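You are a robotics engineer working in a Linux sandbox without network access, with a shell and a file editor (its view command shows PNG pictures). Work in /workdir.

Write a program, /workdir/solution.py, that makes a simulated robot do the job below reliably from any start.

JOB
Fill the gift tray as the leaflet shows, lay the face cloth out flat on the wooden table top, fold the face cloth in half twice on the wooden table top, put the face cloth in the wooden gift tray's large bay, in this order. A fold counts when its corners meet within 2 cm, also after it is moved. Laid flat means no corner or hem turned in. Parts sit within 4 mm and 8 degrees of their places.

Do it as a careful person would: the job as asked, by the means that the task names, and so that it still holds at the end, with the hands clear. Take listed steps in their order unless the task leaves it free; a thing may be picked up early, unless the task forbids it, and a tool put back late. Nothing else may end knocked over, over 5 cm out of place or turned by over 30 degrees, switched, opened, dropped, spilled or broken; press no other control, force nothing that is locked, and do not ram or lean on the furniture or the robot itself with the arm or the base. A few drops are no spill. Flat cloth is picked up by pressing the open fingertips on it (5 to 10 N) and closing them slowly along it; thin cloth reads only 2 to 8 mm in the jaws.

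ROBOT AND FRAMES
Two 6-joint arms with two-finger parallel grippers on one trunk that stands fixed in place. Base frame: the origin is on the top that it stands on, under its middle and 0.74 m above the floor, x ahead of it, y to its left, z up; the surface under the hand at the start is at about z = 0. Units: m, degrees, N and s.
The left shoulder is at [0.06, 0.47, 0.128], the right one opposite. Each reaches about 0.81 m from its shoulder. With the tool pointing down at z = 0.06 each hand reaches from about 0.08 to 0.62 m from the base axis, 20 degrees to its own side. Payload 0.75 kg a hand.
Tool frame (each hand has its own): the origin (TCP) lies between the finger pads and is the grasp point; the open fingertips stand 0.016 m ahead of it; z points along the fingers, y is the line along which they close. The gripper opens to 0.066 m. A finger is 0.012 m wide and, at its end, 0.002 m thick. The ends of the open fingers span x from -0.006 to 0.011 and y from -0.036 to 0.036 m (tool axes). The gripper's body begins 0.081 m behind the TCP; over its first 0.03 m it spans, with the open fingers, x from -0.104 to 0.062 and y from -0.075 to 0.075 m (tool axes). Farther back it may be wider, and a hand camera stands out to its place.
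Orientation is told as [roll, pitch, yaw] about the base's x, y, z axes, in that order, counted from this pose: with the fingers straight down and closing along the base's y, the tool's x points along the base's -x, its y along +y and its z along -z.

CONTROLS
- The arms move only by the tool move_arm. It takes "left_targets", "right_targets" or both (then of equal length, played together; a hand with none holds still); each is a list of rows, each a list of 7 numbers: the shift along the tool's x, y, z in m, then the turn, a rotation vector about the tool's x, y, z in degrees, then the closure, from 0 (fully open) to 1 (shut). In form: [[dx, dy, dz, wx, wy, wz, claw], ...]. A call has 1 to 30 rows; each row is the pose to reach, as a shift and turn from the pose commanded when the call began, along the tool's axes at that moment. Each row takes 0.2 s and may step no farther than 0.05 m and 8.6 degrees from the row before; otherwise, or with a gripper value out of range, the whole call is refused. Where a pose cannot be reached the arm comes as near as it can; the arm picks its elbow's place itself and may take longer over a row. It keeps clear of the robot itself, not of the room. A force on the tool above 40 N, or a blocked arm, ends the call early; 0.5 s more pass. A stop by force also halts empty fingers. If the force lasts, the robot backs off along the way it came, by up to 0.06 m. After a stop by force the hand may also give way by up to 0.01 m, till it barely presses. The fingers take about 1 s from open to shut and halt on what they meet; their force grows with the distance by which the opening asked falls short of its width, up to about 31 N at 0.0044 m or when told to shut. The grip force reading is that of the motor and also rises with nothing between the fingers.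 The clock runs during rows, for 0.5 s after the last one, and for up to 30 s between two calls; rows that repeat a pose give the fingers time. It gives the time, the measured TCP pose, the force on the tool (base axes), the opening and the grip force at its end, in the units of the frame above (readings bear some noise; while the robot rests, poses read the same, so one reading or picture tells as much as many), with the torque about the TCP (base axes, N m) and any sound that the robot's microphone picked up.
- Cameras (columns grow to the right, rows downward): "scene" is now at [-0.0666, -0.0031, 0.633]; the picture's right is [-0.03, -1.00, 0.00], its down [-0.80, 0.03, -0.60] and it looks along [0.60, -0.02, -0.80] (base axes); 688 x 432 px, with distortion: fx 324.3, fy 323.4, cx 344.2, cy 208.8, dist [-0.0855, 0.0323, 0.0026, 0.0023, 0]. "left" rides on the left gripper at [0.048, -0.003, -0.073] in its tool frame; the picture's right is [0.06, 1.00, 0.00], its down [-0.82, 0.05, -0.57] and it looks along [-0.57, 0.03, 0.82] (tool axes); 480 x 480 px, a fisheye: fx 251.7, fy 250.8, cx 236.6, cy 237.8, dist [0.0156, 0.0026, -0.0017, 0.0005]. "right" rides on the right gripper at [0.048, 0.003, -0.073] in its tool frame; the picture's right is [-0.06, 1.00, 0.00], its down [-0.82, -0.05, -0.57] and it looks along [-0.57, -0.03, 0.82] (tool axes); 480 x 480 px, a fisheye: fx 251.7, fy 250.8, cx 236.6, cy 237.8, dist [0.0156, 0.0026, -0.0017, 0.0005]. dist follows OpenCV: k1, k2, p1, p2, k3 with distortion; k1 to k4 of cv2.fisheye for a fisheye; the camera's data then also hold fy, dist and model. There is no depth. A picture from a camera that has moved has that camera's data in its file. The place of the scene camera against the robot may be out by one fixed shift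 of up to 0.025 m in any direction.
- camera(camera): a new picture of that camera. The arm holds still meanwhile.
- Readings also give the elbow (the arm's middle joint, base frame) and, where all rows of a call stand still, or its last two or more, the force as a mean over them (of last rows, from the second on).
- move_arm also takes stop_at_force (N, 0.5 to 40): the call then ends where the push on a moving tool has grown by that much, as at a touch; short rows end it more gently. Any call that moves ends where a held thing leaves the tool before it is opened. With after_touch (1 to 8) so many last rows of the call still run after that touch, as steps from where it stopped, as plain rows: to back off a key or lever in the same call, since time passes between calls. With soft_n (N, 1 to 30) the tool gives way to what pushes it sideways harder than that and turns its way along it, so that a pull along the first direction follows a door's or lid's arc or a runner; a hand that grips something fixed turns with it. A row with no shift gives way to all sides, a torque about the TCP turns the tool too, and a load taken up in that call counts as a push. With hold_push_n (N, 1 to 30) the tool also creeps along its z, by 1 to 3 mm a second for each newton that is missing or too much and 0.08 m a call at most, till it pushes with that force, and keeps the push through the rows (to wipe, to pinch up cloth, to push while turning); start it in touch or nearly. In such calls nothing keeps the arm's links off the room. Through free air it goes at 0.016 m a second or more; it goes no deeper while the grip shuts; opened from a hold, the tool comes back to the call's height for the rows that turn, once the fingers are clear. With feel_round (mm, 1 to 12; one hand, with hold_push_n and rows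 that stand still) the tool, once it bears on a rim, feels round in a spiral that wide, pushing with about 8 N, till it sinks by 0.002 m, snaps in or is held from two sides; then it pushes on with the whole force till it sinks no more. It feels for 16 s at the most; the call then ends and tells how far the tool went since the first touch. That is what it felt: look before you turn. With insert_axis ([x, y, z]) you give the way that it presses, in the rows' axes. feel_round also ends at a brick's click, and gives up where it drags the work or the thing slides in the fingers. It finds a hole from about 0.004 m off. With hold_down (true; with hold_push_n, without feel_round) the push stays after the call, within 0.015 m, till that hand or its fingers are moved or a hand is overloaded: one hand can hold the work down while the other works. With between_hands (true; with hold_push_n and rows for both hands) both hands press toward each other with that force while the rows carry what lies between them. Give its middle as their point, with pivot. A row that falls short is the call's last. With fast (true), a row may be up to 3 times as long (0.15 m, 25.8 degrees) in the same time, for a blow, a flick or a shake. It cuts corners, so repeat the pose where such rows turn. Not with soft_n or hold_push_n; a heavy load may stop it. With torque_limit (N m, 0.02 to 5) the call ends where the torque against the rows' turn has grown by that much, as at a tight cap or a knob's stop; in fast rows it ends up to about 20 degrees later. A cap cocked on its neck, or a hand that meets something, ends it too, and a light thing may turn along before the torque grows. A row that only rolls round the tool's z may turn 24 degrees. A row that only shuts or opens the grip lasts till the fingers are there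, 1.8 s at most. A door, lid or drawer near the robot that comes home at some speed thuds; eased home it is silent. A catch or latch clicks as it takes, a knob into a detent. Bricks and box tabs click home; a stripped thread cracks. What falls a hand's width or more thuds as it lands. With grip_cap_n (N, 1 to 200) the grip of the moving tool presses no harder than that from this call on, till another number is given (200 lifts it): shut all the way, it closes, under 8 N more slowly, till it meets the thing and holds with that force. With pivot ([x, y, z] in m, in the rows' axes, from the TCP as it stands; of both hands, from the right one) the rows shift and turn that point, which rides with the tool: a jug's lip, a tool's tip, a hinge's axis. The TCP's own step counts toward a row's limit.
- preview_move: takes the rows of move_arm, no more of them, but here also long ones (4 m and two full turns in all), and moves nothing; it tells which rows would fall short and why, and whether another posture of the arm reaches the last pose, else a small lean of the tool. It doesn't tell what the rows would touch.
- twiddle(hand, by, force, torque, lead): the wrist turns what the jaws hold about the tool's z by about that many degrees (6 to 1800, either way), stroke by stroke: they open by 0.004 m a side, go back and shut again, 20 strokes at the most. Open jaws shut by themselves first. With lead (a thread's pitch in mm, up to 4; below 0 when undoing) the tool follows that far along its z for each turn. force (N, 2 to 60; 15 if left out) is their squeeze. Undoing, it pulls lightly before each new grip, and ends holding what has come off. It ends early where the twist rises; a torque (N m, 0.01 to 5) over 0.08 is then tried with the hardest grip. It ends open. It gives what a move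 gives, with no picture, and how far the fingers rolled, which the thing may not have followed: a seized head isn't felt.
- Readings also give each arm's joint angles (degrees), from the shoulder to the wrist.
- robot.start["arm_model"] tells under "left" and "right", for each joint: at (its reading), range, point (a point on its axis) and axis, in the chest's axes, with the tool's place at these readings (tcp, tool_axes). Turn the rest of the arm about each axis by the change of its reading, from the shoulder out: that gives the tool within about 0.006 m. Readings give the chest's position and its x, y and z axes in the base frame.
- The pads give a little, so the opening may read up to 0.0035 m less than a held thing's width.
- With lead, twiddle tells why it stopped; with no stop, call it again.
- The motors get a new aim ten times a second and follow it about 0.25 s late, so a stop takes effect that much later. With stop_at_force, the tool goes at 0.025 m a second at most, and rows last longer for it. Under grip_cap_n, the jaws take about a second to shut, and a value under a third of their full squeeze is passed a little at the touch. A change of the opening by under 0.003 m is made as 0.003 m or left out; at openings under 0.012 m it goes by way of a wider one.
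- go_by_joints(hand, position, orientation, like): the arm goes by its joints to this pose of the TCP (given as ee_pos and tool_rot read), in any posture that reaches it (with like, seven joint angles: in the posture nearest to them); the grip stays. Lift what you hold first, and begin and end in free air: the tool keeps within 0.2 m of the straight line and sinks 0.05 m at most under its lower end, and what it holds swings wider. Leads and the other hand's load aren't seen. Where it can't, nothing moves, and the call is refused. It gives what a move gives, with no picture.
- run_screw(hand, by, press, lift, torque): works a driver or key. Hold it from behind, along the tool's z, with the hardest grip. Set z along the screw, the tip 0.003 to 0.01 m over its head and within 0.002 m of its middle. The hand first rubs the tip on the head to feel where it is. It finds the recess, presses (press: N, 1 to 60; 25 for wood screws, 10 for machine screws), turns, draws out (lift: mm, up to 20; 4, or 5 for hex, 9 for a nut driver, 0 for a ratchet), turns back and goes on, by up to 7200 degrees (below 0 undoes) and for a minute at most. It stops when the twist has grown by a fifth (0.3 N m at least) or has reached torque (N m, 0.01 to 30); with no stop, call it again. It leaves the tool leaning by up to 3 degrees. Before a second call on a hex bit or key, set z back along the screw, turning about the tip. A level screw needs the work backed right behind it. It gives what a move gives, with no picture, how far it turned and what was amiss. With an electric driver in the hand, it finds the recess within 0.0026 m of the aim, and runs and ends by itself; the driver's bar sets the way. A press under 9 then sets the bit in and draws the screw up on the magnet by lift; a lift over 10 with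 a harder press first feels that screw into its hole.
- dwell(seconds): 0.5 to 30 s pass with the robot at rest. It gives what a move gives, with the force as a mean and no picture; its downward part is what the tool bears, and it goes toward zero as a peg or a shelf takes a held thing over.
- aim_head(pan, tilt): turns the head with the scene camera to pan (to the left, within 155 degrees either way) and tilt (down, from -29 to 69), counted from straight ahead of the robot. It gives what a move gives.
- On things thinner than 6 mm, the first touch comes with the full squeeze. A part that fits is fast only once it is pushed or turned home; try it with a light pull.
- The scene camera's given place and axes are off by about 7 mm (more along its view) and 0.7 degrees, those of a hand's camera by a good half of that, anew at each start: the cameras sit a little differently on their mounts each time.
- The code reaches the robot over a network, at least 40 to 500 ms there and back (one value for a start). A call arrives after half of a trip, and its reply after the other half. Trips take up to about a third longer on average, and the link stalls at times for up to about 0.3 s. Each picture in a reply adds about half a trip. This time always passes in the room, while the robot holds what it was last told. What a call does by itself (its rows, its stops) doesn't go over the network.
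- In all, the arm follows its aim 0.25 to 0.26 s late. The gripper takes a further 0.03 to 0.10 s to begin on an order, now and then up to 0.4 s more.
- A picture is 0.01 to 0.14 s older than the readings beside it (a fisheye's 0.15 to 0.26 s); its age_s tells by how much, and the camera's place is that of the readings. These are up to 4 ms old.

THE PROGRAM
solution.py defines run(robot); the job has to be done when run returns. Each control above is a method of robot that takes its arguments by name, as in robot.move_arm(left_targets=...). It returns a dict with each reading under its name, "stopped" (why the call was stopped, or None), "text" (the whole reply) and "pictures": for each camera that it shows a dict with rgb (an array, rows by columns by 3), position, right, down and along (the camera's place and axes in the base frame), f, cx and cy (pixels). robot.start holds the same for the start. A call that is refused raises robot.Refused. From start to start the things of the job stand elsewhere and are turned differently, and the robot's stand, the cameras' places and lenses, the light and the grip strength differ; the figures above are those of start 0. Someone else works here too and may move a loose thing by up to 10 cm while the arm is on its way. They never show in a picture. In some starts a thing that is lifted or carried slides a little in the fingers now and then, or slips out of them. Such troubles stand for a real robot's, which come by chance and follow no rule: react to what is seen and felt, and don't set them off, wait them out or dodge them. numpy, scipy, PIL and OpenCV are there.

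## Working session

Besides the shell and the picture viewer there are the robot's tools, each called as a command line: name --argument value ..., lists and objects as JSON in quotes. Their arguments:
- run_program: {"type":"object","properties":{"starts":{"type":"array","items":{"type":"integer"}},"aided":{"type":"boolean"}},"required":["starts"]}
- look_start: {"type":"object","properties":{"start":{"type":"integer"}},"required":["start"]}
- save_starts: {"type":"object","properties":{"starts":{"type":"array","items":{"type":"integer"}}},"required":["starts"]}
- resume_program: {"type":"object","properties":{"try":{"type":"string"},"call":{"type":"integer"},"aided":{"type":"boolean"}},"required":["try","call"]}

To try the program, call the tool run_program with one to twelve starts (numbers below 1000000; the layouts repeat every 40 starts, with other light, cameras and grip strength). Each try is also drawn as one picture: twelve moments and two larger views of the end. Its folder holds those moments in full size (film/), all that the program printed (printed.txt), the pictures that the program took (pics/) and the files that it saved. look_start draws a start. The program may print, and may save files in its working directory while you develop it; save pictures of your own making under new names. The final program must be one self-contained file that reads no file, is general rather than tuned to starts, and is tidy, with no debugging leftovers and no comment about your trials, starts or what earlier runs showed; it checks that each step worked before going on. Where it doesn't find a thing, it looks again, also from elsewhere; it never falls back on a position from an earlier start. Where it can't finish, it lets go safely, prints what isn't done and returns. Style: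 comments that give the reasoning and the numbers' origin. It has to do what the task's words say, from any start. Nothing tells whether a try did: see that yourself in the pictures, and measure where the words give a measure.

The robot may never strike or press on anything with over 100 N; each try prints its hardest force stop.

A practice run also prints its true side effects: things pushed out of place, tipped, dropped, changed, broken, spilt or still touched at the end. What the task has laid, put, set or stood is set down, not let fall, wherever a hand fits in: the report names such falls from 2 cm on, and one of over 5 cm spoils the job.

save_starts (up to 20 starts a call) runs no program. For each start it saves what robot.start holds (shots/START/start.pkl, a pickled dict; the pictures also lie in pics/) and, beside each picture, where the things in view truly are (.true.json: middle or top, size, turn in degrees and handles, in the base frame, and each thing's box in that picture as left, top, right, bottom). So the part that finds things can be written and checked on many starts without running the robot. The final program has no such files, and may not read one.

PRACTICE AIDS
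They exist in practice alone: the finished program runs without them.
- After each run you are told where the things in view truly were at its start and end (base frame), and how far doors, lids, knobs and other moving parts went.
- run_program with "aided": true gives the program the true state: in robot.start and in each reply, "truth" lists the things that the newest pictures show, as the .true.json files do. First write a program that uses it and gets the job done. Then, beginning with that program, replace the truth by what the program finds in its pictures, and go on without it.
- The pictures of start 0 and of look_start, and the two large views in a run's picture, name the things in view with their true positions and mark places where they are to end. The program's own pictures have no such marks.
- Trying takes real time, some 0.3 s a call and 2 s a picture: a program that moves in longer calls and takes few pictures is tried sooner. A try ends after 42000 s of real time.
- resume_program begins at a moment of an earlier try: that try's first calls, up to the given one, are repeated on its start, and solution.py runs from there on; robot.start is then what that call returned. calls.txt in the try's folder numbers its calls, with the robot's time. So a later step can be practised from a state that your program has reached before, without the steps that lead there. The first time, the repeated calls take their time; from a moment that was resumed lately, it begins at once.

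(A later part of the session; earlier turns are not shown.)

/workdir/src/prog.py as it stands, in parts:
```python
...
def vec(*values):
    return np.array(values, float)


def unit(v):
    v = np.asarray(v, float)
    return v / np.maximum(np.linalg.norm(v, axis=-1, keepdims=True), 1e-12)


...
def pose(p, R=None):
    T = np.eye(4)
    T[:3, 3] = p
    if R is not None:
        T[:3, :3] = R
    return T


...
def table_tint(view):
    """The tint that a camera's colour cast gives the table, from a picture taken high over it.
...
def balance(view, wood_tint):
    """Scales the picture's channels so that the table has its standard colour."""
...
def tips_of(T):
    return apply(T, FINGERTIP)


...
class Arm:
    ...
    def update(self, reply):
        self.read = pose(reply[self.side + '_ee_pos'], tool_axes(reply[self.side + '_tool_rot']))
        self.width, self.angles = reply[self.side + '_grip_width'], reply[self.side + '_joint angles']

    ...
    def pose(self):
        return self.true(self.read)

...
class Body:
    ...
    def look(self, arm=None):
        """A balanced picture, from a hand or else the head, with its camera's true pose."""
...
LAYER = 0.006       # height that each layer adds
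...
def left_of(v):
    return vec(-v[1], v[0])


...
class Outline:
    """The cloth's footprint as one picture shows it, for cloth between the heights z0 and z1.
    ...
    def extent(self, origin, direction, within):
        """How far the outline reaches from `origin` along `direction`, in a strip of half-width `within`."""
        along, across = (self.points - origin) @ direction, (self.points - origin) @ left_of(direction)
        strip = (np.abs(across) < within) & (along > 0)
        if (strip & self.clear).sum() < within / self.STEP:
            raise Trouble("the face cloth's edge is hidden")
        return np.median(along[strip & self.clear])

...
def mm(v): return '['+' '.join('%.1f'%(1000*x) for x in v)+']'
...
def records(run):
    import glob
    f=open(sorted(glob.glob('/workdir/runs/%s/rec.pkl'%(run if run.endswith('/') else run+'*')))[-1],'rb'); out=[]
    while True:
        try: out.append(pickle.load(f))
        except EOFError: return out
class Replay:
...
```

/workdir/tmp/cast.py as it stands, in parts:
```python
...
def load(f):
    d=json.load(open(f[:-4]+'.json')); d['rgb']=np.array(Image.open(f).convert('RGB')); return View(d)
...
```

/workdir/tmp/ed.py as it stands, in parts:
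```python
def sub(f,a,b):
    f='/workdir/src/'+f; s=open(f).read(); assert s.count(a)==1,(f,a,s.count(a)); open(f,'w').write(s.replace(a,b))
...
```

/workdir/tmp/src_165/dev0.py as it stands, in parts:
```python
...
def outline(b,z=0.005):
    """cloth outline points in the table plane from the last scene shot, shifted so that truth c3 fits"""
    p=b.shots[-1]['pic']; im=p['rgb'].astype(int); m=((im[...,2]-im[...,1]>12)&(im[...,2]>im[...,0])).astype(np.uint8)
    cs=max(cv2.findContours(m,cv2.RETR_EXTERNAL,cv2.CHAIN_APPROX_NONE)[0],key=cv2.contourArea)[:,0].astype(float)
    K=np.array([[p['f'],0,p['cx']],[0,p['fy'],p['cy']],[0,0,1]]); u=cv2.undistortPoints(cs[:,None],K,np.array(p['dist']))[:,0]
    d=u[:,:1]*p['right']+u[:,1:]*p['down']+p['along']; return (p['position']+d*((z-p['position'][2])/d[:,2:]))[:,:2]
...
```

```bash
cd /workdir; cat src/h_cloth.py
```

```text
from g_outline import *
# ----------------------------------------------------------------------------
# The cloth: spread, folded toward the robot, folded from right to left, laid in the bay.
# ----------------------------------------------------------------------------
LOOSE, FLAT, HALVED, QUARTERED, STOWED, FINISHED = range(6)
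WORK_Y = -0.06              # middle line of the spread cloth: both hands reach all that they must from there
STAGE = vec(0.26, 0.04)     # where a corner is dragged to, within reach of both hands
PINCH_PUSH, PINCH_FORCE = 7, 14     # the full squeeze would leave lasting tucks; under 12 N the jaws stall
HEM_FORCE, HEM_OPENING = 10, 0.04
CORNER_OPENING = 0.048       # a narrower span of this stiff cloth doesn't buckle
HOVER = 0.07                # the fingertips' height for a look from the hand
# Round the second fold the outer layer's way is longer by pi times the layers' spacing, some 22 mm.
# Shifting the first fold's upper layer by half of that shares it out between the two ends.
STAGGER = 0.009
HEM_ALONG = 0.016           # a hem is gripped this far from its corners
RELEASE = 0.033             # the stack is let go this far beyond the bay's middle: the outer finger just has room
ASIDE = 0.022               # it is gripped this far from its middle toward its open side, which would sag most
# Hanging free, the stack's layers fan out and curl, and they tuck under when it lands.  So it is towed, its
# tail always borne by the table or the tray.  How far the fingertips are short of the spot of release, and their
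# height, which clears the soap by 0.03 m:
TOW = (0.24, 0.085), (0.15, 0.09), (0.09, 0.072), (0.04, 0.045), (0.008, 0.026), (0, 0.018)
# The way gone, and the share of its quarter turn that the hand has made by then.  The stack thus pivots about its
# open corner and meets the tray's wall squarely; a slanting drag would leave its lowest layer behind.
TURNING = (0, 0.07, 0.13, 0.2), (0, 0.5, 0.87, 1.1)     # it trails the hand by a tenth


def holds_cloth(arm):
    return 0.002 < arm.width < 0.025        # one pinched layer reads 4 to 6 mm, two read 8 to 13


def can_take(arm, corner):
    return all(arm.reaches(tips_at(corner.inside(0.035), z, down(heading(corner.inward)))) for z in (0, 0.10))


class Folder:
    def __init__(self, body, filler):
        self.body, self.filler = body, filler
        self.left, self.right = body.arms
        self.sides = {self.left: 1, self.right: -1}
        self.stage, self.sweeps = LOOSE, 0
        self.outline = None     # as the head saw it last

    # ---- seeing ----

    def overview(self, layers=1):
        park(self.body, *self.body.arms)
        self.outline = Outline(self.body.look(), 0, layers * LAYER)
        note_cloth('over', self.outline.view, self.outline)  #dbg
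        return self.outline

    def close_up(self, arm, around, layers=1):
        """The outline as the hand itself sees it, so that its own errors drop out of its moves."""
        outline = Outline(self.body.look(arm), 0, layers * LAYER, around, 0.12)
        note_cloth(arm.side, outline.view, outline)  #dbg
        # Head and hand agree to some 15 mm; beyond that someone has moved the cloth.
        if not holds_cloth(arm): log('  agree %.1f' % (1000 * outline.distance_from(self.outline)))  #dbg
        if not holds_cloth(arm) and outline.distance_from(self.outline) > 0.022:
            raise Trouble('the face cloth is not where it was')
        return outline

    def corner_from(self, arm, xy):
        corner = self.close_up(arm, xy).corner_near(xy)
        log('corner', arm.side, mm(corner.xy), 'from guess', mm(corner.xy - xy), '%.0f %.1f' % (corner.angle, 1000 * corner.rough))  #dbg
        return corner

    # ---- gripping ----

    def hover(self, spots, opening):
        """Brings the fingertips over their spots, {arm: (xy, tool axes)}."""
        self.body.move({arm: [(tips_at(xy, z, R), opening) for z in (0.10, HOVER)] for arm, (xy, R) in spots.items()})

    def press(self, spots, height, push):
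        """Presses the fingertips on their spots, where the cloth is that high.  Gives where they came down."""
        def lower(*heights, **options):
            self.body.move({arm: [(tips_at(xy, z, R), None) for z in heights] for arm, (xy, R) in spots.items()},
                           **options)

        lower(0.05, height + 0.014)
        self.body.settle(list(spots), 0.002, 4)
        lower(height - 0.002, step=0.006, touching=True)
        self.body.grip(spots, None, 5, hold_push_n=push)
        for arm, (xy, _) in spots.items(): log('landed', arm.side, mm(tips_of(arm.pose) - at(xy, 0)), STATE['reply'][arm.side + '_force'])  #dbg
        return {arm: tips_of(arm.pose)[:2] for arm in spots}

    def pinch(self, arms, force=PINCH_FORCE, thickest=0.011):
        """Shuts the pressed fingers slowly and lifts what they have got off the table."""
        stopped = self.body.grip(arms, 0, 5, hold_push_n=PINCH_PUSH, grip_cap_n=force)
        # The buckling cloth can pass for a slip, or stall the jaws.
        if stopped or any(arm.width > thickest for arm in arms):
            log('NOTE regrip', stopped, mm([arm.width for arm in arms]))  #dbg
            self.body.grip(arms, 0, 2, hold_push_n=PINCH_PUSH, grip_cap_n=force + 4)
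        for arm in arms: log('pinched', arm.side, 'w %.4f' % arm.width, mm(tips_of(arm.pose)), STATE['reply'][arm.side + '_finger_force'])  #dbg
        self.body.lift(arms, 0.012)

    def carry(self, paths, step=0.025, touching=False):
        """Moves the hands that hold the cloth through their poses, {arm: [pose, ...]}."""
        goals = {arm: [(T, None) for T in path] for arm, path in paths.items()}
        if not all(map(holds_cloth, paths)) or self.body.move(goals, step, touching=touching):
            raise Trouble('the face cloth was not held')

    def take_hem(self, ends, across, lean):
        """Both hands pinch the hem between two corners, {arm: xy}; the cloth lies toward `across` of it.

        The outer finger comes down just beside the hem.  The inner one doesn't slip on the cloth, so
        the jaws gather what lies up to its spot.  Gives the corners as the hands saw them.
        """
        def spots():
            along = unit(ends[self.left] - ends[self.right])
            inward = left_of(along) * np.sign(left_of(along) @ across)
            return {arm: (ends[arm] - side * HEM_ALONG * along + 0.014 * inward,
                          down(heading(-side * along), lean, heading(-side * along)))
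                    for arm, side in self.sides.items()}

        self.hover(spots(), HEM_OPENING)
        ends = {arm: self.corner_from(arm, xy).xy for arm, xy in ends.items()}
        self.press(spots(), LAYER, PINCH_PUSH)
        self.pinch(list(ends), force=HEM_FORCE)
        return ends

    # ---- spreading ----

    def set_down(self, ends, opening, shift=(0, 0)):
        """Lays what is pinched on the table, {arm: xy}, and undoes the pinch in touch, which irons
        its crease out.  The hands may shift meanwhile, so that a hem's inner finger stays at rest."""
        poses = {arm: tips_at(xy, 0.003, arm.aim[:3, :3]) for arm, xy in ends.items()}
        self.carry({arm: [T] for arm, T in poses.items()}, 0.008, touching=True)
        self.body.move({arm: [(pose(at(shift, 0)) @ T, opening)] for arm, T in poses.items()}, rows=6, touching=True)
        self.body.lift(ends, 0.04)

    def drag(self, corner):
        """Draws the cloth by a corner to where both hands reach it.  The pinch goes across the
        diagonal, since that also throws small flaps open."""
        arm, yaw = self.right, heading(corner.inward)
        self.hover({arm: (corner.inside(0.038), down(yaw))}, CORNER_OPENING)
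        corner = self.corner_from(arm, corner.xy)
        start = self.press({arm: (corner.inside(0.038), down(yaw))}, LAYER, PINCH_PUSH)[arm]
        self.pinch([arm])
        self.carry({arm: [tips_at(xy, z, down(yaw)) for xy, z in ((start, 0.03), (STAGE, 0.03), (STAGE, 0.016))]})
        self.set_down({arm: STAGE}, CORNER_OPENING)

    def spread(self, first, second):
        """Lifts the cloth by the hem between two corners till it hangs, and lays it down toward the robot."""
        apart = 12      # the hands lean apart, or their bodies would touch on a slack hem
        half = SIDE / 2 - HEM_ALONG - 0.006     # a little slack, lest they pull it out of each other's grip
        self.take_hem({self.left: first.xy, self.right: second.xy}, first.inward + second.inward, apart)

        def both(*way):     # x, z and lean of the fingertips; the lean lets the arms reach high enough
            return {arm: [tips_at((x, WORK_Y + side * half), z,
                                  down(-90 * side, lean, -45 * side) if lean else down(-90 * side, apart, -90 * side))
                          for x, z, lean in way] for arm, side in self.sides.items()}

        self.carry(both((0.27, 0.06, 0), (0.40, 0.315, 40), (0.49, 0.315, 45)))
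        self.carry(both((0.48, 0.275, 45), (0.40, 0.24, 40)))
        self.carry(both((0.255, 0.07, 20), (0.185, 0.016, 0)))
        self.set_down({arm: (0.175, WORK_Y + side * half) for arm, side in self.sides.items()},
                      HEM_OPENING, (-HEM_OPENING / 2, 0))

    def flatten(self):
        """One step toward a flat cloth.  True if it lies flat already."""
        outline = self.overview()
        edges = sorted(outline.free_edges(), key=lambda e: -unit(e[1].xy - e[0].xy) @ (0, -1))
        log('flatten', len(outline.corners), len(edges), '%.4f' % outline.area, mm([np.linalg.norm(a.xy - b.xy) for a, b in edges]))  #dbg
        lengths = [np.linalg.norm(a.xy - b.xy) for a, b in edges]
        if len(edges) == 4 and min(lengths) > 0.93 * max(lengths):     # a tucked corner shortens an edge by more
            return True
        edges = [(a, b) for a, b in edges if (b.xy - a.xy)[1] < -0.1
                 and can_take(self.left, a) and can_take(self.right, b)]
        corners = [c for c in outline.corners if can_take(self.right, c) and c.inward @ (STAGE - c.xy) < 0.08]
        if edges:
            self.spread(*edges[0])
        elif corners:
            self.drag(min(corners, key=lambda c: c.inward @ (STAGE - c.xy)))
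        return False

    def bring(self, corners, goal, ahead, layers):
        """Slides the cloth under the pressed fingertips, till its middle is at the goal and it faces ahead."""
        middle, skew = corners.mean(0), heading(corners[0] + corners[3] - corners[1] - corners[2]) - 90
        arm = self.right if self.right.reaches(tips_at(middle, 0.10, down(0))) else self.left
        self.hover({arm: (middle, down(skew))}, FULL_OPENING)
        self.press({arm: (middle, down(skew))}, layers * LAYER, 4)
        self.body.go(arm, tips_at(goal, tips_of(arm.aim)[2], down(heading(ahead))), step=0.015, touching=True)
        self.body.lift([arm], 0.05)

    # ---- folding ----

    def swing(self, starts, ends, stations):
        """Carries the held edge over an arc; stations are (share of the way, the fingertips' height)."""
        self.carry({arm: [tips_at(starts[arm] + u * (ends[arm] - starts[arm]), z, arm.aim[:3, :3]) for u, z in stations]
                    for arm in starts})

    def let_go(self, arms, onward, opening):
        """Opens the jaws on a finished fold.  The inner finger keeps its place, lest it drag the layers."""
        self.body.move({arm: [(pose(at(onward * (opening - arm.width) / 2, 0)) @ arm.aim, opening)] for arm in arms},
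                       rows=6, touching=True)

    def unroll(self, arms, onward, stroke):
        """The opened fingers rise a little and stroke onward, which tips the gathered hem the right way."""
        way = (0, 0.012), (stroke, 0.014), (stroke, 0.06)
        self.body.move({arm: [(pose(at(onward * d, z)) @ arm.aim, None) for d, z in way] for arm in arms}, 0.012)

    def has_followed(self, arm, along):
        """Whether the stack has gone along with the finger that has just opened.  Left alone, its second
        crease lies 0.11 m behind the hand; the finger's way would bring it 0.03 m nearer."""
        spot = tips_of(arm.pose)[:2] + 0.03 * left_of(along)        # where the fingers hide nothing
        with contextlib.suppress(Trouble):
            outline = Outline(self.body.look(arm), 0, 4 * LAYER, spot, 0.16)
            note_cloth('opened', outline.view, outline); log('  spine %.0f' % (1000 * outline.extent(spot, -along, 0.02)))  #dbg
            return outline.extent(spot, -along, 0.02) < 0.095
        return False

    def unhook(self, arm, along):
        """Gathers the hem's two layers again and leans the hand, so that the inner finger pins them.  Opening
        the jaws then draws the outer one out of the cloth."""
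        opened = arm.aim
        self.body.grip([arm], 0.013, 4)
        self.body.go(arm, tips_at(tips_of(opened), 0.01, down(heading(along) - 90, 12, heading(along))), touching=True)
        for opening in (None, FULL_OPENING):
            self.body.grip([arm], opening, 6, hold_push_n=10)
        self.body.rejoin(arm, pose(at(0.01 * along, 0.004)) @ opened)

    def fold_first(self, corners):
        """Both hands bring the far edge onto the near one."""
        back = unit(corners[0] - corners[3])
        far = self.take_hem({self.left: corners[3], self.right: corners[2]}, back, 0)
        near = {arm: xy + (SIDE - 0.016) * back for arm, xy in far.items()}     # the pinch draws the cloth along

        def ends():     # the gathered hem unrolls to some 30 mm, and the stagger skews it a little
            along = unit(near[self.left] - near[self.right])
            return {arm: near[arm] + (STAGGER - side * (HEM_ALONG + 0.002)) * along
                    - (0.028 - 0.0015 * side) * left_of(along) for arm, side in self.sides.items()}

        starts = {arm: tips_of(arm.aim)[:2] for arm in far}
        self.swing(starts, ends(), ((0.05, 0.03), (0.25, 0.08), (0.5, 0.095), (0.7, 0.08)))
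        for arm in far:
            with contextlib.suppress(Trouble):      # if the corner is hidden now, the estimate has to do
                near[arm] = self.corner_from(arm, near[arm]).xy
        self.swing(starts, ends(), ((1, 0.028), (1, 0.012)))
        self.body.settle(self.body.arms, 0.0015, 3)
        for arm in near: log('fold1 w %.4f' % arm.width, 'end err', mm(tips_of(arm.pose) - at(ends()[arm], 0.012)))  #dbg
        self.let_go(self.body.arms, back, 0.046)
        self.unroll(self.body.arms, back, 0)

    def fold_second(self, corners):
        """The right hand brings the middle of the right end, both layers, onto the left end."""
        arm, middle = self.right, 0.072
        inset = CORNER_OPENING / 2 + 0.0005     # the outer finger comes down on the very rim, which keeps that down
        along = unit(corners[0] - corners[1])
        ahead = -left_of(along)

        def end_seen(guess, outward):
            """The point of an end that lies `middle` ahead of the open edge."""
            outline = self.close_up(arm, guess - 0.02 * ahead, 2)
            inner = guess - 0.04 * outward - 0.04 * ahead
            inner += (middle - outline.extent(inner + 0.015 * outward, -ahead, 0.016)) * ahead
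            log('  end', mm(inner + outline.extent(inner, outward, 0.015) * outward - guess))  #dbg
            return inner + outline.extent(inner, outward, 0.015) * outward

        R = down(heading(ahead))
        self.hover({arm: (corners[1] + middle * ahead + inset * along, R)}, CORNER_OPENING)
        right_end = end_seen(corners[1] + middle * ahead, -along)
        left_end = right_end + corners[0] - corners[1] - 0.018 * along      # the pinch draws the cloth along
        landed = self.press({arm: (right_end + inset * along, R)}, 2 * LAYER, PINCH_PUSH)[arm]
        # From the end to the inner finger, and 12 mm by which the layers creep on when they are let go.
        held = landed - right_end + (arm.width / 2 + 0.012) * along
        held -= 2 * (held @ along) * along      # mirrored by the fold
        self.pinch([arm])
        if arm.width < 0.0055:
            raise Trouble('the pinch has missed a layer')
        # Half way over, and a little toward the robot, the hand's camera has the left end in full view.
        self.swing({arm: landed}, {arm: left_end + held - 0.02 * ahead}, ((0.05, 0.03), (0.25, 0.08), (0.55, 0.09)))
        with contextlib.suppress(Trouble):
            left_end = end_seen(left_end, along)
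        self.swing({arm: landed}, {arm: left_end + held}, ((0.75, 0.072), (1, 0.038), (1, 0.02)))
        self.body.settle([arm], 0.0015, 3)
        log('fold2 held', mm(held), 'end err', mm(tips_of(arm.pose) - at(left_end + held, 0.02)))  #dbg
        self.let_go([arm], along, FULL_OPENING)
        if self.has_followed(arm, along):       # a thin fingertip that is pressed on two layers can hook into them
            log('NOTE caught')  #dbg
            self.unhook(arm, along)
        self.unroll([arm], along, 0.025)

    def needs_sweep(self, outline, corners):
        return self.sweeps < 3 and outline.is_rolled(corners)       # what three sweeps don't shift is a shadow

    def sweep(self, corners, floor=0.0):
        """Strokes a rolled-back hem to the left, just above the flat layers.  It stands in a bow, so
        the fingers pass on both sides of its middle."""
        along = unit(corners[0] - corners[1])
        ahead = -left_of(along)
        way = [tips_at(corners[0] + 0.068 * ahead - short * along, floor + z, down(heading(-along)))
               for short, z in ((0.11, 0.09), (0.11, 0.033), (0.005, 0.033), (0.005, 0.09))]
        self.body.go(self.left, *way[:2], opening=0.04, step=0.03)
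        self.body.settle([self.left], 0.002, 3)
        self.body.go(self.left, *way[2:], step=0.012, touching=True)
        self.sweeps += 1

    # ---- into the tray ----

    def bay(self):
        """The middle of the large bay, and the way along the tray that leads to the left."""
        tray = self.filler.tray
        return apply(tray, at(LARGE_BAY, 0))[:2], tray[:2, 0] * np.sign(tray[1, 0])

    def stow(self, corners):
        """The left hand pinches the far edge, where the layers hang together, and tows the stack into the bay."""
        arm = self.left

        def rolled(facing):
            """The outer finger must stay on the table till it is under the lowest crease, while the inner
            one, 19 mm higher, bears on the stack just enough not to slip."""
            return down(facing - 90, 17, facing + 180)

        def towing(xy, z):
            share = np.interp(np.linalg.norm(xy - start), *TURNING)
            return tips_at(xy, z, rolled(heading(ahead) + share * (heading(onward) - heading(ahead))))

        self.filler.seek_tray(self.outline.view)
        ahead = unit(corners[2] + corners[3] - corners[0] - corners[1])
        middle = corners.mean(0) + ASIDE * left_of(ahead)
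        self.hover({arm: (middle + 0.05 * ahead, down(heading(ahead) - 90))}, FULL_OPENING)
        start = middle + (self.close_up(arm, middle + 0.075 * ahead, 4).extent(middle, ahead, 0.04) - 0.025) * ahead
        self.press({arm: (start, rolled(heading(ahead)))}, 0.011, PINCH_PUSH)
        self.pinch([arm], thickest=0.023)
        self.filler.seek_tray(self.body.look())     # someone may have moved it meanwhile
        bay, onward = self.bay()
        end = bay + RELEASE * onward + (ASIDE - 0.007) * left_of(onward)    # the pinch splays its open side
        # It sets off at 60 degrees; a sharper turn would push its open corner backward.
        way = [(start + gone * toward(heading(ahead) + 60), z) for gone, z in ((0.02, 0.035), (0.07, 0.06))]
        way += [(end - short * onward, z) for short, z in TOW]
        self.carry({arm: [towing(*station) for station in way]}, 0.016, touching=True)
        log('  bay', mm(bay), 'tips', mm(tips_of(arm.pose)), 'w %.4f' % arm.width)  #dbg
        self.body.go(arm, towing(end + 0.008 * onward, 0.02), opening=FULL_OPENING, rows=6, touching=True)
        self.body.go(arm, pose(UP * 0.06) @ arm.aim, step=0.012)

    def in_bay(self, points, margin):
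        """Which of the points lie within the large bay, widened by the margin."""
        local = apply(np.linalg.inv(levelled(self.filler.tray)), np.insert(points, 2, 0, -1))[..., :2]
        return (np.abs(local - LARGE_BAY) < vec(*BAY_SIZE) / 2 + margin).all(-1)

    def tidy(self):
        """One step toward a cloth that lies smooth and wholly inside the bay.  True if it does already."""
        arm = self.left     # it looks from a little ahead of the bay's middle, so that its fingers hide nothing
        bay, onward = self.bay()
        self.filler.travel(pose(at(bay + (0.008, 0), 0.22), down(0)), 0.12, opening=FULL_OPENING)
        outline = Outline(self.body.look(arm), FLOOR + 3 * LAYER, FLOOR + 4 * LAYER)
        self.filler.track_tray(outline.view)
        note_cloth('bay', outline.view, outline); rel('stowed'); checkpoint('stowed', self.body, self)  #dbg
        corners = outline.rectangle(SIDE / 2, SIDE / 2, 0.035)
        if corners is None:
            raise Trouble('the face cloth has come unfolded in the tray')
        as_folded = np.roll(corners, -1, 0)     # the tow has turned the stack by a quarter
        if self.needs_sweep(outline, as_folded):
            log('NOTE sweep in bay')  #dbg
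            self.sweep(as_folded, FLOOR)
        elif not self.in_bay(outline.points, 0.004).all():
            log('NOTE bring in bay')  #dbg
            self.bring(corners, bay, -left_of(onward), 5)
        else:
            return True
        return False

    # ---- the whole ----

    def advance(self):
        """Looks at the cloth and takes the next step that it needs.  True once it needs none."""
        # Each step, with the cloth's size and layers before it and where its middle should be.
        steps = {FLAT: (self.fold_first, (SIDE, SIDE), 1, (0.295, WORK_Y)),
                 HALVED: (self.fold_second, (SIDE / 2, SIDE), 2, (0.23, WORK_Y)),
                 QUARTERED: (self.stow, (SIDE / 2, SIDE / 2), 4, (0.235, 0.0))}
        if self.stage not in steps:
            self.stage += self.flatten() if self.stage == LOOSE else self.tidy()
            return self.stage == FINISHED
        step, size, layers, place = steps[self.stage]
        outline = self.overview(layers)
        corners = outline.rectangle(*size, 0.025)
        rel('step%d' % (self.stage - 1)); checkpoint('step%d' % (self.stage - 1), self.body, self, corners)  #dbg
        if self.stage == QUARTERED and self.in_bay(outline.middle, 0):
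            self.stage = STOWED
        elif corners is None:       # a fold that was cut short at its very end has still done its work
            folded = self.stage < QUARTERED and outline.rectangle(*steps[self.stage + 1][1], 0.015) is not None
            self.stage = self.stage + 1 if folded else LOOSE
        elif self.stage == QUARTERED and self.needs_sweep(outline, corners):
            log('NOTE sweep')  #dbg
            self.sweep(corners)
        elif np.linalg.norm(corners.mean(0) - place) > 0.03 or abs(heading(corners[0] - corners[1]) - 90) > 10:
            log('NOTE bring', mm(corners.mean(0) - place))  #dbg
            self.bring(corners, place, toward(0), layers)
        else:
            step(corners)
            self.stage += 1
        return False

    def fold_and_stow(self):
        if not self.body.persist(self.advance, 24):     # without any trouble it takes seven steps
            raise Trouble('the face cloth is not ' + ('laid out flat', 'folded', 'folded twice', 'in the bay',
                                                     'lying neatly in the bay')[self.stage])
```

```bash
cd /workdir; python3 -c "
from PIL import Image
import glob
fs=['runs/165_start228/k216_opened.jpg']+[glob.glob(f'runs/165_start{s}/k*_opened.jpg')[0] for s in (229,230)]
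W=Image.new('RGB',(1560,520))
for k,f in enumerate(fs): W.paste(Image.open(f),(520*k,0))
W.save('tmp/m.png')"; cat src/g_outline.py
```

```text
from f_parts import *
# ----------------------------------------------------------------------------
# Seeing the cloth: its outline on the table, its corners and edges.
# ----------------------------------------------------------------------------
SIDE = 0.300        # of the square cloth
LAYER = 0.006       # height that each layer adds


def line_through(points):
    """Middle, direction (first point to last) and largest deviation of the best line."""
    middle = points.mean(0)
    direction = np.linalg.svd(points - middle, full_matrices=False)[2][0]
    direction = direction * np.sign(direction @ (points[-1] - points[0]) + 1e-12)
    return middle, direction, np.abs((points - middle) @ left_of(direction)).max()


def left_of(v):
    return vec(-v[1], v[0])


def crossing(first, second):
    (a, u, _), (b, v, _) = first, second
    return a + u * ((b - a) @ left_of(v)) / (u @ left_of(v) + 1e-12)


class Corner:
    """A convex corner.  Going round counter-clockwise, one edge comes in and one goes out."""

    def __init__(self, coming, going):
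        self.xy = crossing(coming, going)
        self.edges = going[1], -coming[1]               # both pointing away from it
        self.inward = unit(going[1] - coming[1])
        self.angle = wrap(heading(self.edges[1]) - heading(self.edges[0]))
        self.rough = coming[2] + going[2]  #dbg

    def inside(self, depth):
        return self.xy + depth * self.inward


class Outline:
    """The cloth's footprint as one picture shows it, for cloth between the heights z0 and z1.

    Only the part within `reach` of `around`, along x and y, is traced.
    """
    STEP = 0.002

    def __init__(self, view, z0=0.0, z1=LAYER, around=(0.3, 0.0), reach=0.8):
        count, labels, stats, _ = cv2.connectedComponentsWithStats(
            cv2.morphologyEx(view.mask(is_purple), cv2.MORPH_OPEN, np.ones((3, 3))))
        if count < 2 or stats[1:, 4].max() < 300:
            raise Trouble('the face cloth is not in sight')
        patch = (labels == 1 + stats[1:, 4].argmax()).astype(np.uint8)
        # Blue over green is +0.28 on the cloth and -0.17 on wood, in sun or shade; the edge lies half way.
        green, blue = view.rgb[..., 1], view.rgb[..., 2]
        purple = np.where(cv2.dilate(patch, np.ones((5, 5))), (blue - green) / (blue + green + 20) - 0.05, -0.2)
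        pixels = np.stack(np.meshgrid(*map(np.arange, patch.shape[::-1])), -1)
        # The hand is black, or grey where it shines; so is the cloth's rim in the shade, but only as a thin line.
        soft = cv2.blur(view.rgb, (3, 3))
        hand = (soft.max(-1) < np.where(soft[..., 0] - soft[..., 2] < 16, 110, 62)) & (patch == 0)
        hand = cv2.morphologyEx(hand.astype(np.uint8), cv2.MORPH_OPEN, np.ones((5, 5)))
        for model, T in view.fingers:       # a finger can also mirror the table
            for solid in model.solids:
                vertices = view.project(apply(T, np.vstack([solid.low, solid.high])))
                cv2.fillConvexPoly(hand, cv2.convexHull(vertices.astype(np.int32)), 1)
        hidden = cv2.dilate(hand | ~view.shows(pixels, 2), np.ones((9, 9)))
        # The silhouette is the footprint smeared along the line of sight; what the views
        # of it on the lowest and the highest level have in common is the footprint.
        spots = view.on_level(pixels[patch > 0][::7], z0)[:, :2]
        origin, end = np.clip([spots.min(0) - 0.02, spots.max(0) + 0.02], vec(*around) - reach, vec(*around) + reach)
        if min(end - origin) < 0.02:
            raise Trouble('the face cloth is not where it was')
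        grid = origin + 0.001 * np.stack(np.meshgrid(*map(np.arange, (end - origin) / 0.001)), -1)
        levels = [view.project(np.dstack([grid, np.full(grid.shape[:2], z)])) for z in (z0, z1)]
        inside = np.min([view.sample(level, purple.astype(np.float32)) for level in levels], 0) > 0
        contours = cv2.findContours(inside.astype(np.uint8), cv2.RETR_EXTERNAL, cv2.CHAIN_APPROX_NONE)[0]
        if not contours:
            raise Trouble('the face cloth is not in sight')
        contour = max(contours, key=cv2.contourArea)
        self.area = cv2.contourArea(contour) * 1e-6  #dbg
        ring = contour[::int(np.sign(cv2.contourArea(contour, True))) or 1, 0]
        ring = origin + 0.001 * np.mean([np.roll(ring, k, 0) for k in range(-2, 3)], 0)
        run = np.r_[0, np.cumsum(np.linalg.norm(np.diff(ring, axis=0), axis=1))]
        self.points = np.column_stack([np.interp(np.arange(0, run[-1], self.STEP), run, c) for c in ring.T])
        seen = view.project(np.column_stack([self.points, np.full(len(self.points), (z0 + z1) / 2)]))
        # It isn't the cloth's own edge where a finger or a border cuts it off.
        self.clear = (view.sample(seen[None], hidden)[0] == 0) & (np.abs(self.points - around).max(1) < reach - 0.003)
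        self.view, self.top, self.middle = view, z1, self.points.mean(0)
        self.corners = self.find_corners()

    def stretch(self, start, near, far):
        """The line through the outline between two distances from point `start`; None if it is hidden."""
        ks = (start + np.arange(round(near / self.STEP), round(far / self.STEP) + 1)) % len(self.points)
        return line_through(self.points[ks[self.clear[ks]]]) if self.clear[ks].mean() > 0.6 else None

    def find_corners(self):
        """Corners of about a right angle, judged by the edges from 8 to 50 mm away."""
        before, after = (np.roll(self.points, k, 0) - self.points for k in (12, -12))
        bend = np.sum(unit(before) * unit(after), 1)
        corners = []
        for i in np.flatnonzero((bend > -0.5) & (bend >= np.max([np.roll(bend, k) for k in range(-12, 13)], 0))):
            coming, going = self.stretch(i, -0.05, -0.008), self.stretch(i, 0.008, 0.05)
            if coming and going:
                corner = Corner(coming, going)
                if 60 < corner.angle < 115 and np.linalg.norm(corner.xy - self.points[i]) < 0.012:
                    corners.append(corner)
        return corners

    def free_edges(self):
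        """Pairs of corners that have one whole edge of the cloth between them, counter-clockwise."""
        return [(a, b) for a in self.corners for b in self.corners
                if 0.8 < np.linalg.norm(b.xy - a.xy) / SIDE < 1.08
                and min(a.edges[0] @ unit(b.xy - a.xy), b.edges[1] @ unit(a.xy - b.xy)) > 0.9
                and self.deviation(a.xy, b.xy) < 0.03]

    def rectangle(self, depth, width, within):
        """Its corners, counter-clockwise from the near left one, if it is a rectangle of about that size."""
        box = cv2.boxPoints(cv2.minAreaRect(self.points.astype(np.float32)))
        count = len(self.points)
        marks = sorted(np.linalg.norm(self.points - corner, axis=1).argmin() for corner in box)
        spans = [np.arange(a + 4, b - 3) % count for a, b in zip(marks, marks[1:] + [marks[0] + count])]
        if min(map(len, spans)) < 10:
            return None
        lines = [line_through(self.points[span]) for span in spans]
        corners = np.array([crossing(lines[i - 1], lines[i]) for i in range(4)])
        corners = np.roll(corners, -(corners @ (-1, 1)).argmax(), 0)
        sides = np.linalg.norm(np.roll(corners, -1, 0) - corners, axis=1)
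        log('  rectangle', mm(sides), 'stray', mm([line[2] for line in lines]), mm(corners[0]), '%.0f' % heading(corners[0] - corners[1]))  #dbg
        fits = np.abs(sides - (width, depth) * 2).max() < within and max(line[2] for line in lines) < within
        return corners if fits else None

    def corner_near(self, xy):
        near = [c for c in self.corners if np.linalg.norm(c.xy - xy) < 0.03]
        if not near:
            raise Trouble("the face cloth's corner is not where it was")
        return min(near, key=lambda c: np.linalg.norm(c.xy - xy))

    def distance_from(self, other):
        """How near the other outline four fifths of this one's clear points are."""
        gaps = np.linalg.norm(self.points[self.clear, None] - other.points, axis=2).min(1)
        return np.percentile(gaps, 80) if len(gaps) else np.inf

    def deviation(self, a, b):
        """How far the outline strays at most from the straight edge between two points."""
        way = a + np.linspace(0.05, 0.95, 30)[:, None] * (b - a)
        return np.linalg.norm(way[:, None] - self.points, axis=2).min(1).max()

    def extent(self, origin, direction, within):
        """How far the outline reaches from `origin` along `direction`, in a strip of half-width `within`."""
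        along, across = (self.points - origin) @ direction, (self.points - origin) @ left_of(direction)
        strip = (np.abs(across) < within) & (along > 0)
        if (strip & self.clear).sum() < within / self.STEP:
            raise Trouble("the face cloth's edge is hidden")
        return np.median(along[strip & self.clear])

    def is_rolled(self, corners):
        """Whether a hem lies rolled back on top of the folded cloth, whose corners are given.

        A roll's flank changes the brightness by a sixth or more within 6 mm, smooth cloth by a twenty-fifth.
        """
        u, v = np.meshgrid(np.linspace(0.2, 0.8, 90), np.linspace(0.1, 0.7, 90))
        grid = corners[0] + u[..., None] * (corners[1] - corners[0]) + v[..., None] * (corners[3] - corners[0])
        light = np.log(self.view.sample(self.view.project(np.dstack([grid, np.full(u.shape, self.top)]))).sum(-1) + 1)
        light = cv2.GaussianBlur(light, (0, 0), 1.5, sigmaY=4)
        log('  rolled %.2f' % np.median(np.abs(light[:, 6:] - light[:, :-6]).max(1)))  #dbg
        return np.median(np.abs(light[:, 6:] - light[:, :-6]).max(1)) > 0.09
```

View /workdir/tmp/m.png

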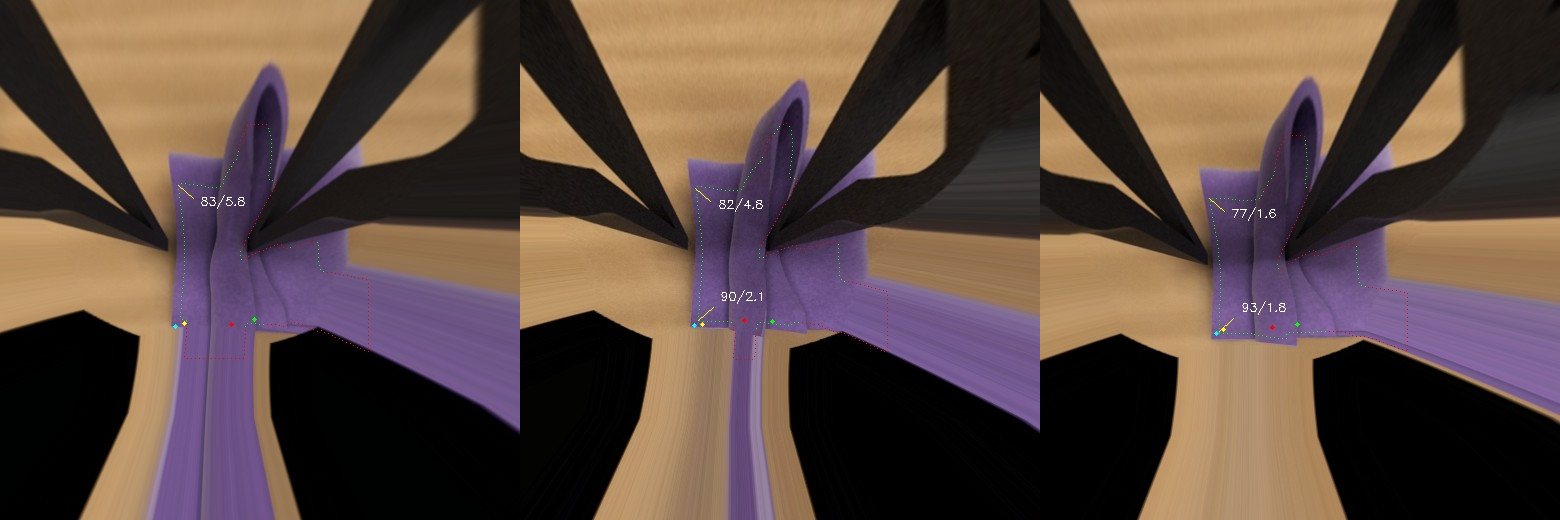

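```bash
cd /workdir; cat > tmp/spine.py <<'E'
import sys,os; sys.path.insert(0,'/workdir/src'); sys.path.insert(0,'/workdir'); sys.dont_write_bytecode=True
import prog, solution, glob, pickle
from prog import *
os.makedirs('/workdir/tmp/sp',exist_ok=True); os.chdir('/workdir/tmp/sp')
for f in sorted(glob.glob('/workdir/runs/16[2-5]_*/k*_opened.jpg')):
    d=os.path.dirname(f); n=int(os.path.basename(f)[1:4]); run=os.path.basename(d)
    R=records(run+'/')
    cams=[i for i,(m,k,r) in enumerate(R) if m=='camera' and k['camera']=='right' and r['right_ee_pos'][2]<0.06] if 'right_ee_pos' in [r for m,k,r in R if m=='camera'][0] else [i for i,(m,k,r) in enumerate(R) if m=='camera' and k['camera']=='right' and r['pictures']['right']['position'][2]<0.13]
    cp=glob.glob(d+'/cp_step1.pkl') or glob.glob('/workdir/tmp/rp_139_start209/cp_step1.pkl')
    if not cp or not cams: print(run,'no cp',cams); continue
    _,objs=pickle.load(open(cp[0],'rb')); body=objs[0]; i=cams[0]; arm=body.right
    arm.update(R[i-1][2]); body.robot=Replay(run+'/',i-1); body.at_rest=True; body.wood_tints={'right':vec(.24,-.37)}
    v=body.look(arm); along=arm.pose[:2,1]; along=unit(along*np.sign(along[1])); tip=tips_of(arm.pose)[:2]
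    o=Outline(v,0,4*LAYER,tip+0.03*left_of(along),0.16)
    a=(o.points-tip)@-along; c=(o.points-tip)@left_of(along); m=o.clear&(a>0)&(c>-0.0)&(c<0.06)
    print(run,' '.join('%d/%d'%(1000*x,1000*y) for x,y in sorted(zip(c[m],a[m]))))
E
python3 tmp/spine.py
```

```text
163_start209 no cp [4, 11]
164_start209 no cp [4, 11]
165_start219 0/108 2/109 4/109 6/34 6/109 8/109 10/109 12/109 14/109 16/110 18/110 20/110 22/110 24/110 26/110 28/110 30/110 32/110 34/111 35/113 35/114 36/116
165_start220 0/31 1/108 2/31 3/108 4/32 5/108 5/35 5/33 7/108 9/108 11/108 13/108 14/109 16/109 18/109 20/109 22/109 24/109 26/109 28/109 30/110 32/110 34/110 35/112 36/114 36/116 37/118
165_start221 1/31 1/111 3/111 3/31 5/32 5/35 5/111 6/33 7/111 9/111 11/111 13/111 15/111 17/112 19/112 21/112 23/112 25/112 27/112 29/112 31/112 32/113 33/115 34/117 34/119
165_start222 1/31 1/104 3/31 3/105 5/36 5/32 5/105 6/34 7/105 9/106 11/106 13/107 15/107 17/108 19/108 21/108 23/109 25/109 27/109 29/110 31/110 32/111 33/113 34/115 34/117
165_start223 0/104 1/30 2/104 3/30 4/105 5/31 5/34 6/32 6/105 8/105 10/106 12/106 14/106 16/107 18/107 20/107 21/109 22/111 22/113 22/115
165_start224 1/105 1/31 3/105 3/31 5/31 5/105 6/32 6/34 7/105 9/105 11/106 13/106 15/106 17/107 19/107 21/107 23/107 25/107 27/107 28/108 30/108 32/108 34/109 35/111 36/113 36/115
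165_start225 1/108 1/31 3/108 3/31 5/108 5/31 6/35 6/33 7/108 9/109 11/109 13/109 15/109 17/109 19/109 20/110 22/111 23/113 23/115 23/117
165_start226 0/30 0/109 2/31 2/110 4/31 4/110 5/34 5/32 6/110 8/110 10/111 12/111 14/111 16/112 18/112 20/113 20/115 21/117 21/119
165_start228 0/31 0/109 2/31 2/110 4/32 4/110 5/34 6/110 8/110 10/110 12/110 14/111 16/113 16/114 17/116 17/118
165_start229 0/111 1/31 2/111 3/31 4/111 4/35 5/32 5/33 6/111 8/111 10/112 12/112 14/112 16/112 18/112 20/112 22/112 24/113 25/114 26/116 26/118 27/120
165_start230 0/110 0/31 2/110 2/31 4/111 4/31 5/35 5/33 6/111 8/111 10/111 12/111 14/111 16/111 18/111 20/112 21/112 23/112 25/114 26/115 26/117 27/119
```

```bash
cd /workdir; grep -n -A16 "def snag2" src/exp.py; cat tmp/main_q.py; cat tmp/queue.txt; find . -name "cp_*" -path "*209*"
```

```text
140:def snag2(robot,nudge=(0,0,0),go_on=True):
141-    body,f,corners=restore(robot,'145_start209/cp_step1.pkl'); arm=body.right; along=vec(0,1)
142-    body.setbacks=Trouble,robot.Refused,ValueError,cv2.error
143-    for a in body.arms: a.update(robot.start); a.command=a.read; a.aim=a.pose; a.unsure=False; a.claw=claw_for(a.width)
144-    body.rejoin(body.left,REST['left']); body.rejoin(arm,pose(nudge)@arm.pose)
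145-    if f.has_followed(arm,along): f.unhook(arm,along); body.look(arm)
146-    f.unroll([arm],along,0.025); body.look(arm); f.stage=QUARTERED
147-    body.persist(f.advance,4 if go_on else 0); body.look(); rel('end')
def run(robot):
    import importlib, exp
    L=open('/workdir/tmp/queue.txt').read().strip().split('\n'); open('/workdir/tmp/queue.txt','w').write('\n'.join(L[1:])+'\n')
    log('EXP',L[0])
    try: eval(L[0],vars(exp),{'robot':robot})
    except (Trouble,robot.Refused) as t: log('GAVE UP',t)
snag2(robot,(-0.001,0.002,0.001))
./runs/155_start209/cp_step2.pkl
./runs/155_start209/cp_stowed.pkl
./runs/158_start209/cp_step2.pkl
./runs/164_start209/cp_step2.pkl
./runs/164_start209/cp_stowed.pkl
./runs/163_start209/cp_step2.pkl
./runs/163_start209/cp_stowed.pkl
./runs/156_start209/cp_step2.pkl
./runs/156_start209/cp_stowed.pkl
./runs/157_start209/cp_step2.pkl
./runs/157_start209/cp_stowed.pkl
./runs/145_start209/cp_step2.pkl
./runs/145_start209/cp_cal.pkl
./runs/145_start209/cp_step1.pkl
./runs/145_start209/cp_step0.pkl
./runs/145_start209/cp_filled.pkl
./runs/145_start209/cp_stowed.pkl
```

```bash
cd /workdir; sed -i "s#/workdir/tmp/rp_139_start209/cp_step1.pkl#/workdir/runs/145_start209/cp_step1.pkl#" tmp/spine.py; cat >> tmp/spine.py <<'E'
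    try: print('    ->', '%.0f'%(1000*o.extent(tip+0.018*left_of(along),-along,0.011)))
    except Trouble as t: print('    ->',t)
E
python3 tmp/spine.py | grep -v "^165"
```

```text
163_start209 1/73 1/30 3/73 3/30 4/31 4/35 4/74 5/33 6/74 8/74 10/74 12/75 14/75 16/75 18/75 20/75 22/76 24/76 26/76 28/76 30/77 32/77 34/77 36/78 38/78 40/79 42/79 44/80 46/78 47/77 48/75 49/73 49/71 51/70 52/69 54/69 56/69 58/68
    -> 76
164_start209 0/30 1/72 2/30 3/72 3/30 5/32 5/73 5/34 7/73 9/73 11/74 13/74 15/74 17/74 19/75 21/75 23/75 25/75 27/75 29/76 31/76 33/76 35/76 37/77 39/77 41/78 42/78 44/79 46/78 48/77 49/75 49/73 50/71 51/70 52/68 54/68 56/68 58/68
    -> 75
    -> 110
    -> 110
    -> 112
    -> 108
    -> 107
    -> 107
    -> 110
    -> 112
    -> 112
    -> 113
    -> 112
```

```bash
cd /workdir/tmp; python3 - <<'E'
from ed import *
sub('h_cloth.py',"spot = tips_of(arm.pose)[:2] + 0.03 * left_of(along)        # where the fingers hide nothing","spot = tips_of(arm.pose)[:2] + 0.018 * left_of(along)       # between the fingers and the picture's border")
sub('h_cloth.py',"(1000 * outline.extent(spot, -along, 0.02)))","(1000 * outline.extent(spot, -along, 0.011)))")
sub('h_cloth.py',"return outline.extent(spot, -along, 0.02) < 0.095","return outline.extent(spot, -along, 0.011) < 0.095")
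E
cd ..; python3 build.py final; python3 tmp/unused.py; awk 'length>120' solution.py; wc -l solution.py; grep -n "dbg\|log(\|open(\|import" solution.py | grep -v "np.log"; python3 -c "import ast;ast.parse(open('solution.py').read())"; cp solution.py tmp/final_166.py; rm -rf tmp/src_166; cp -r src tmp/src_166
```

```text
def __init__ 115
def __init__ 190
def __init__ 248
def __init__ 464
def __init__ 704
def __init__ 782
def __init__ 1086
def __init__ 1117
def __init__ 1545
def __init__ 1562
def __init__ 1714
undefined set()
2079 solution.py
11:import contextlib
12:import copy
13:import itertools
15:import cv2
16:import numpy as np
17:from scipy.optimize import least_squares
18:from scipy.spatial.transform import Rotation
```

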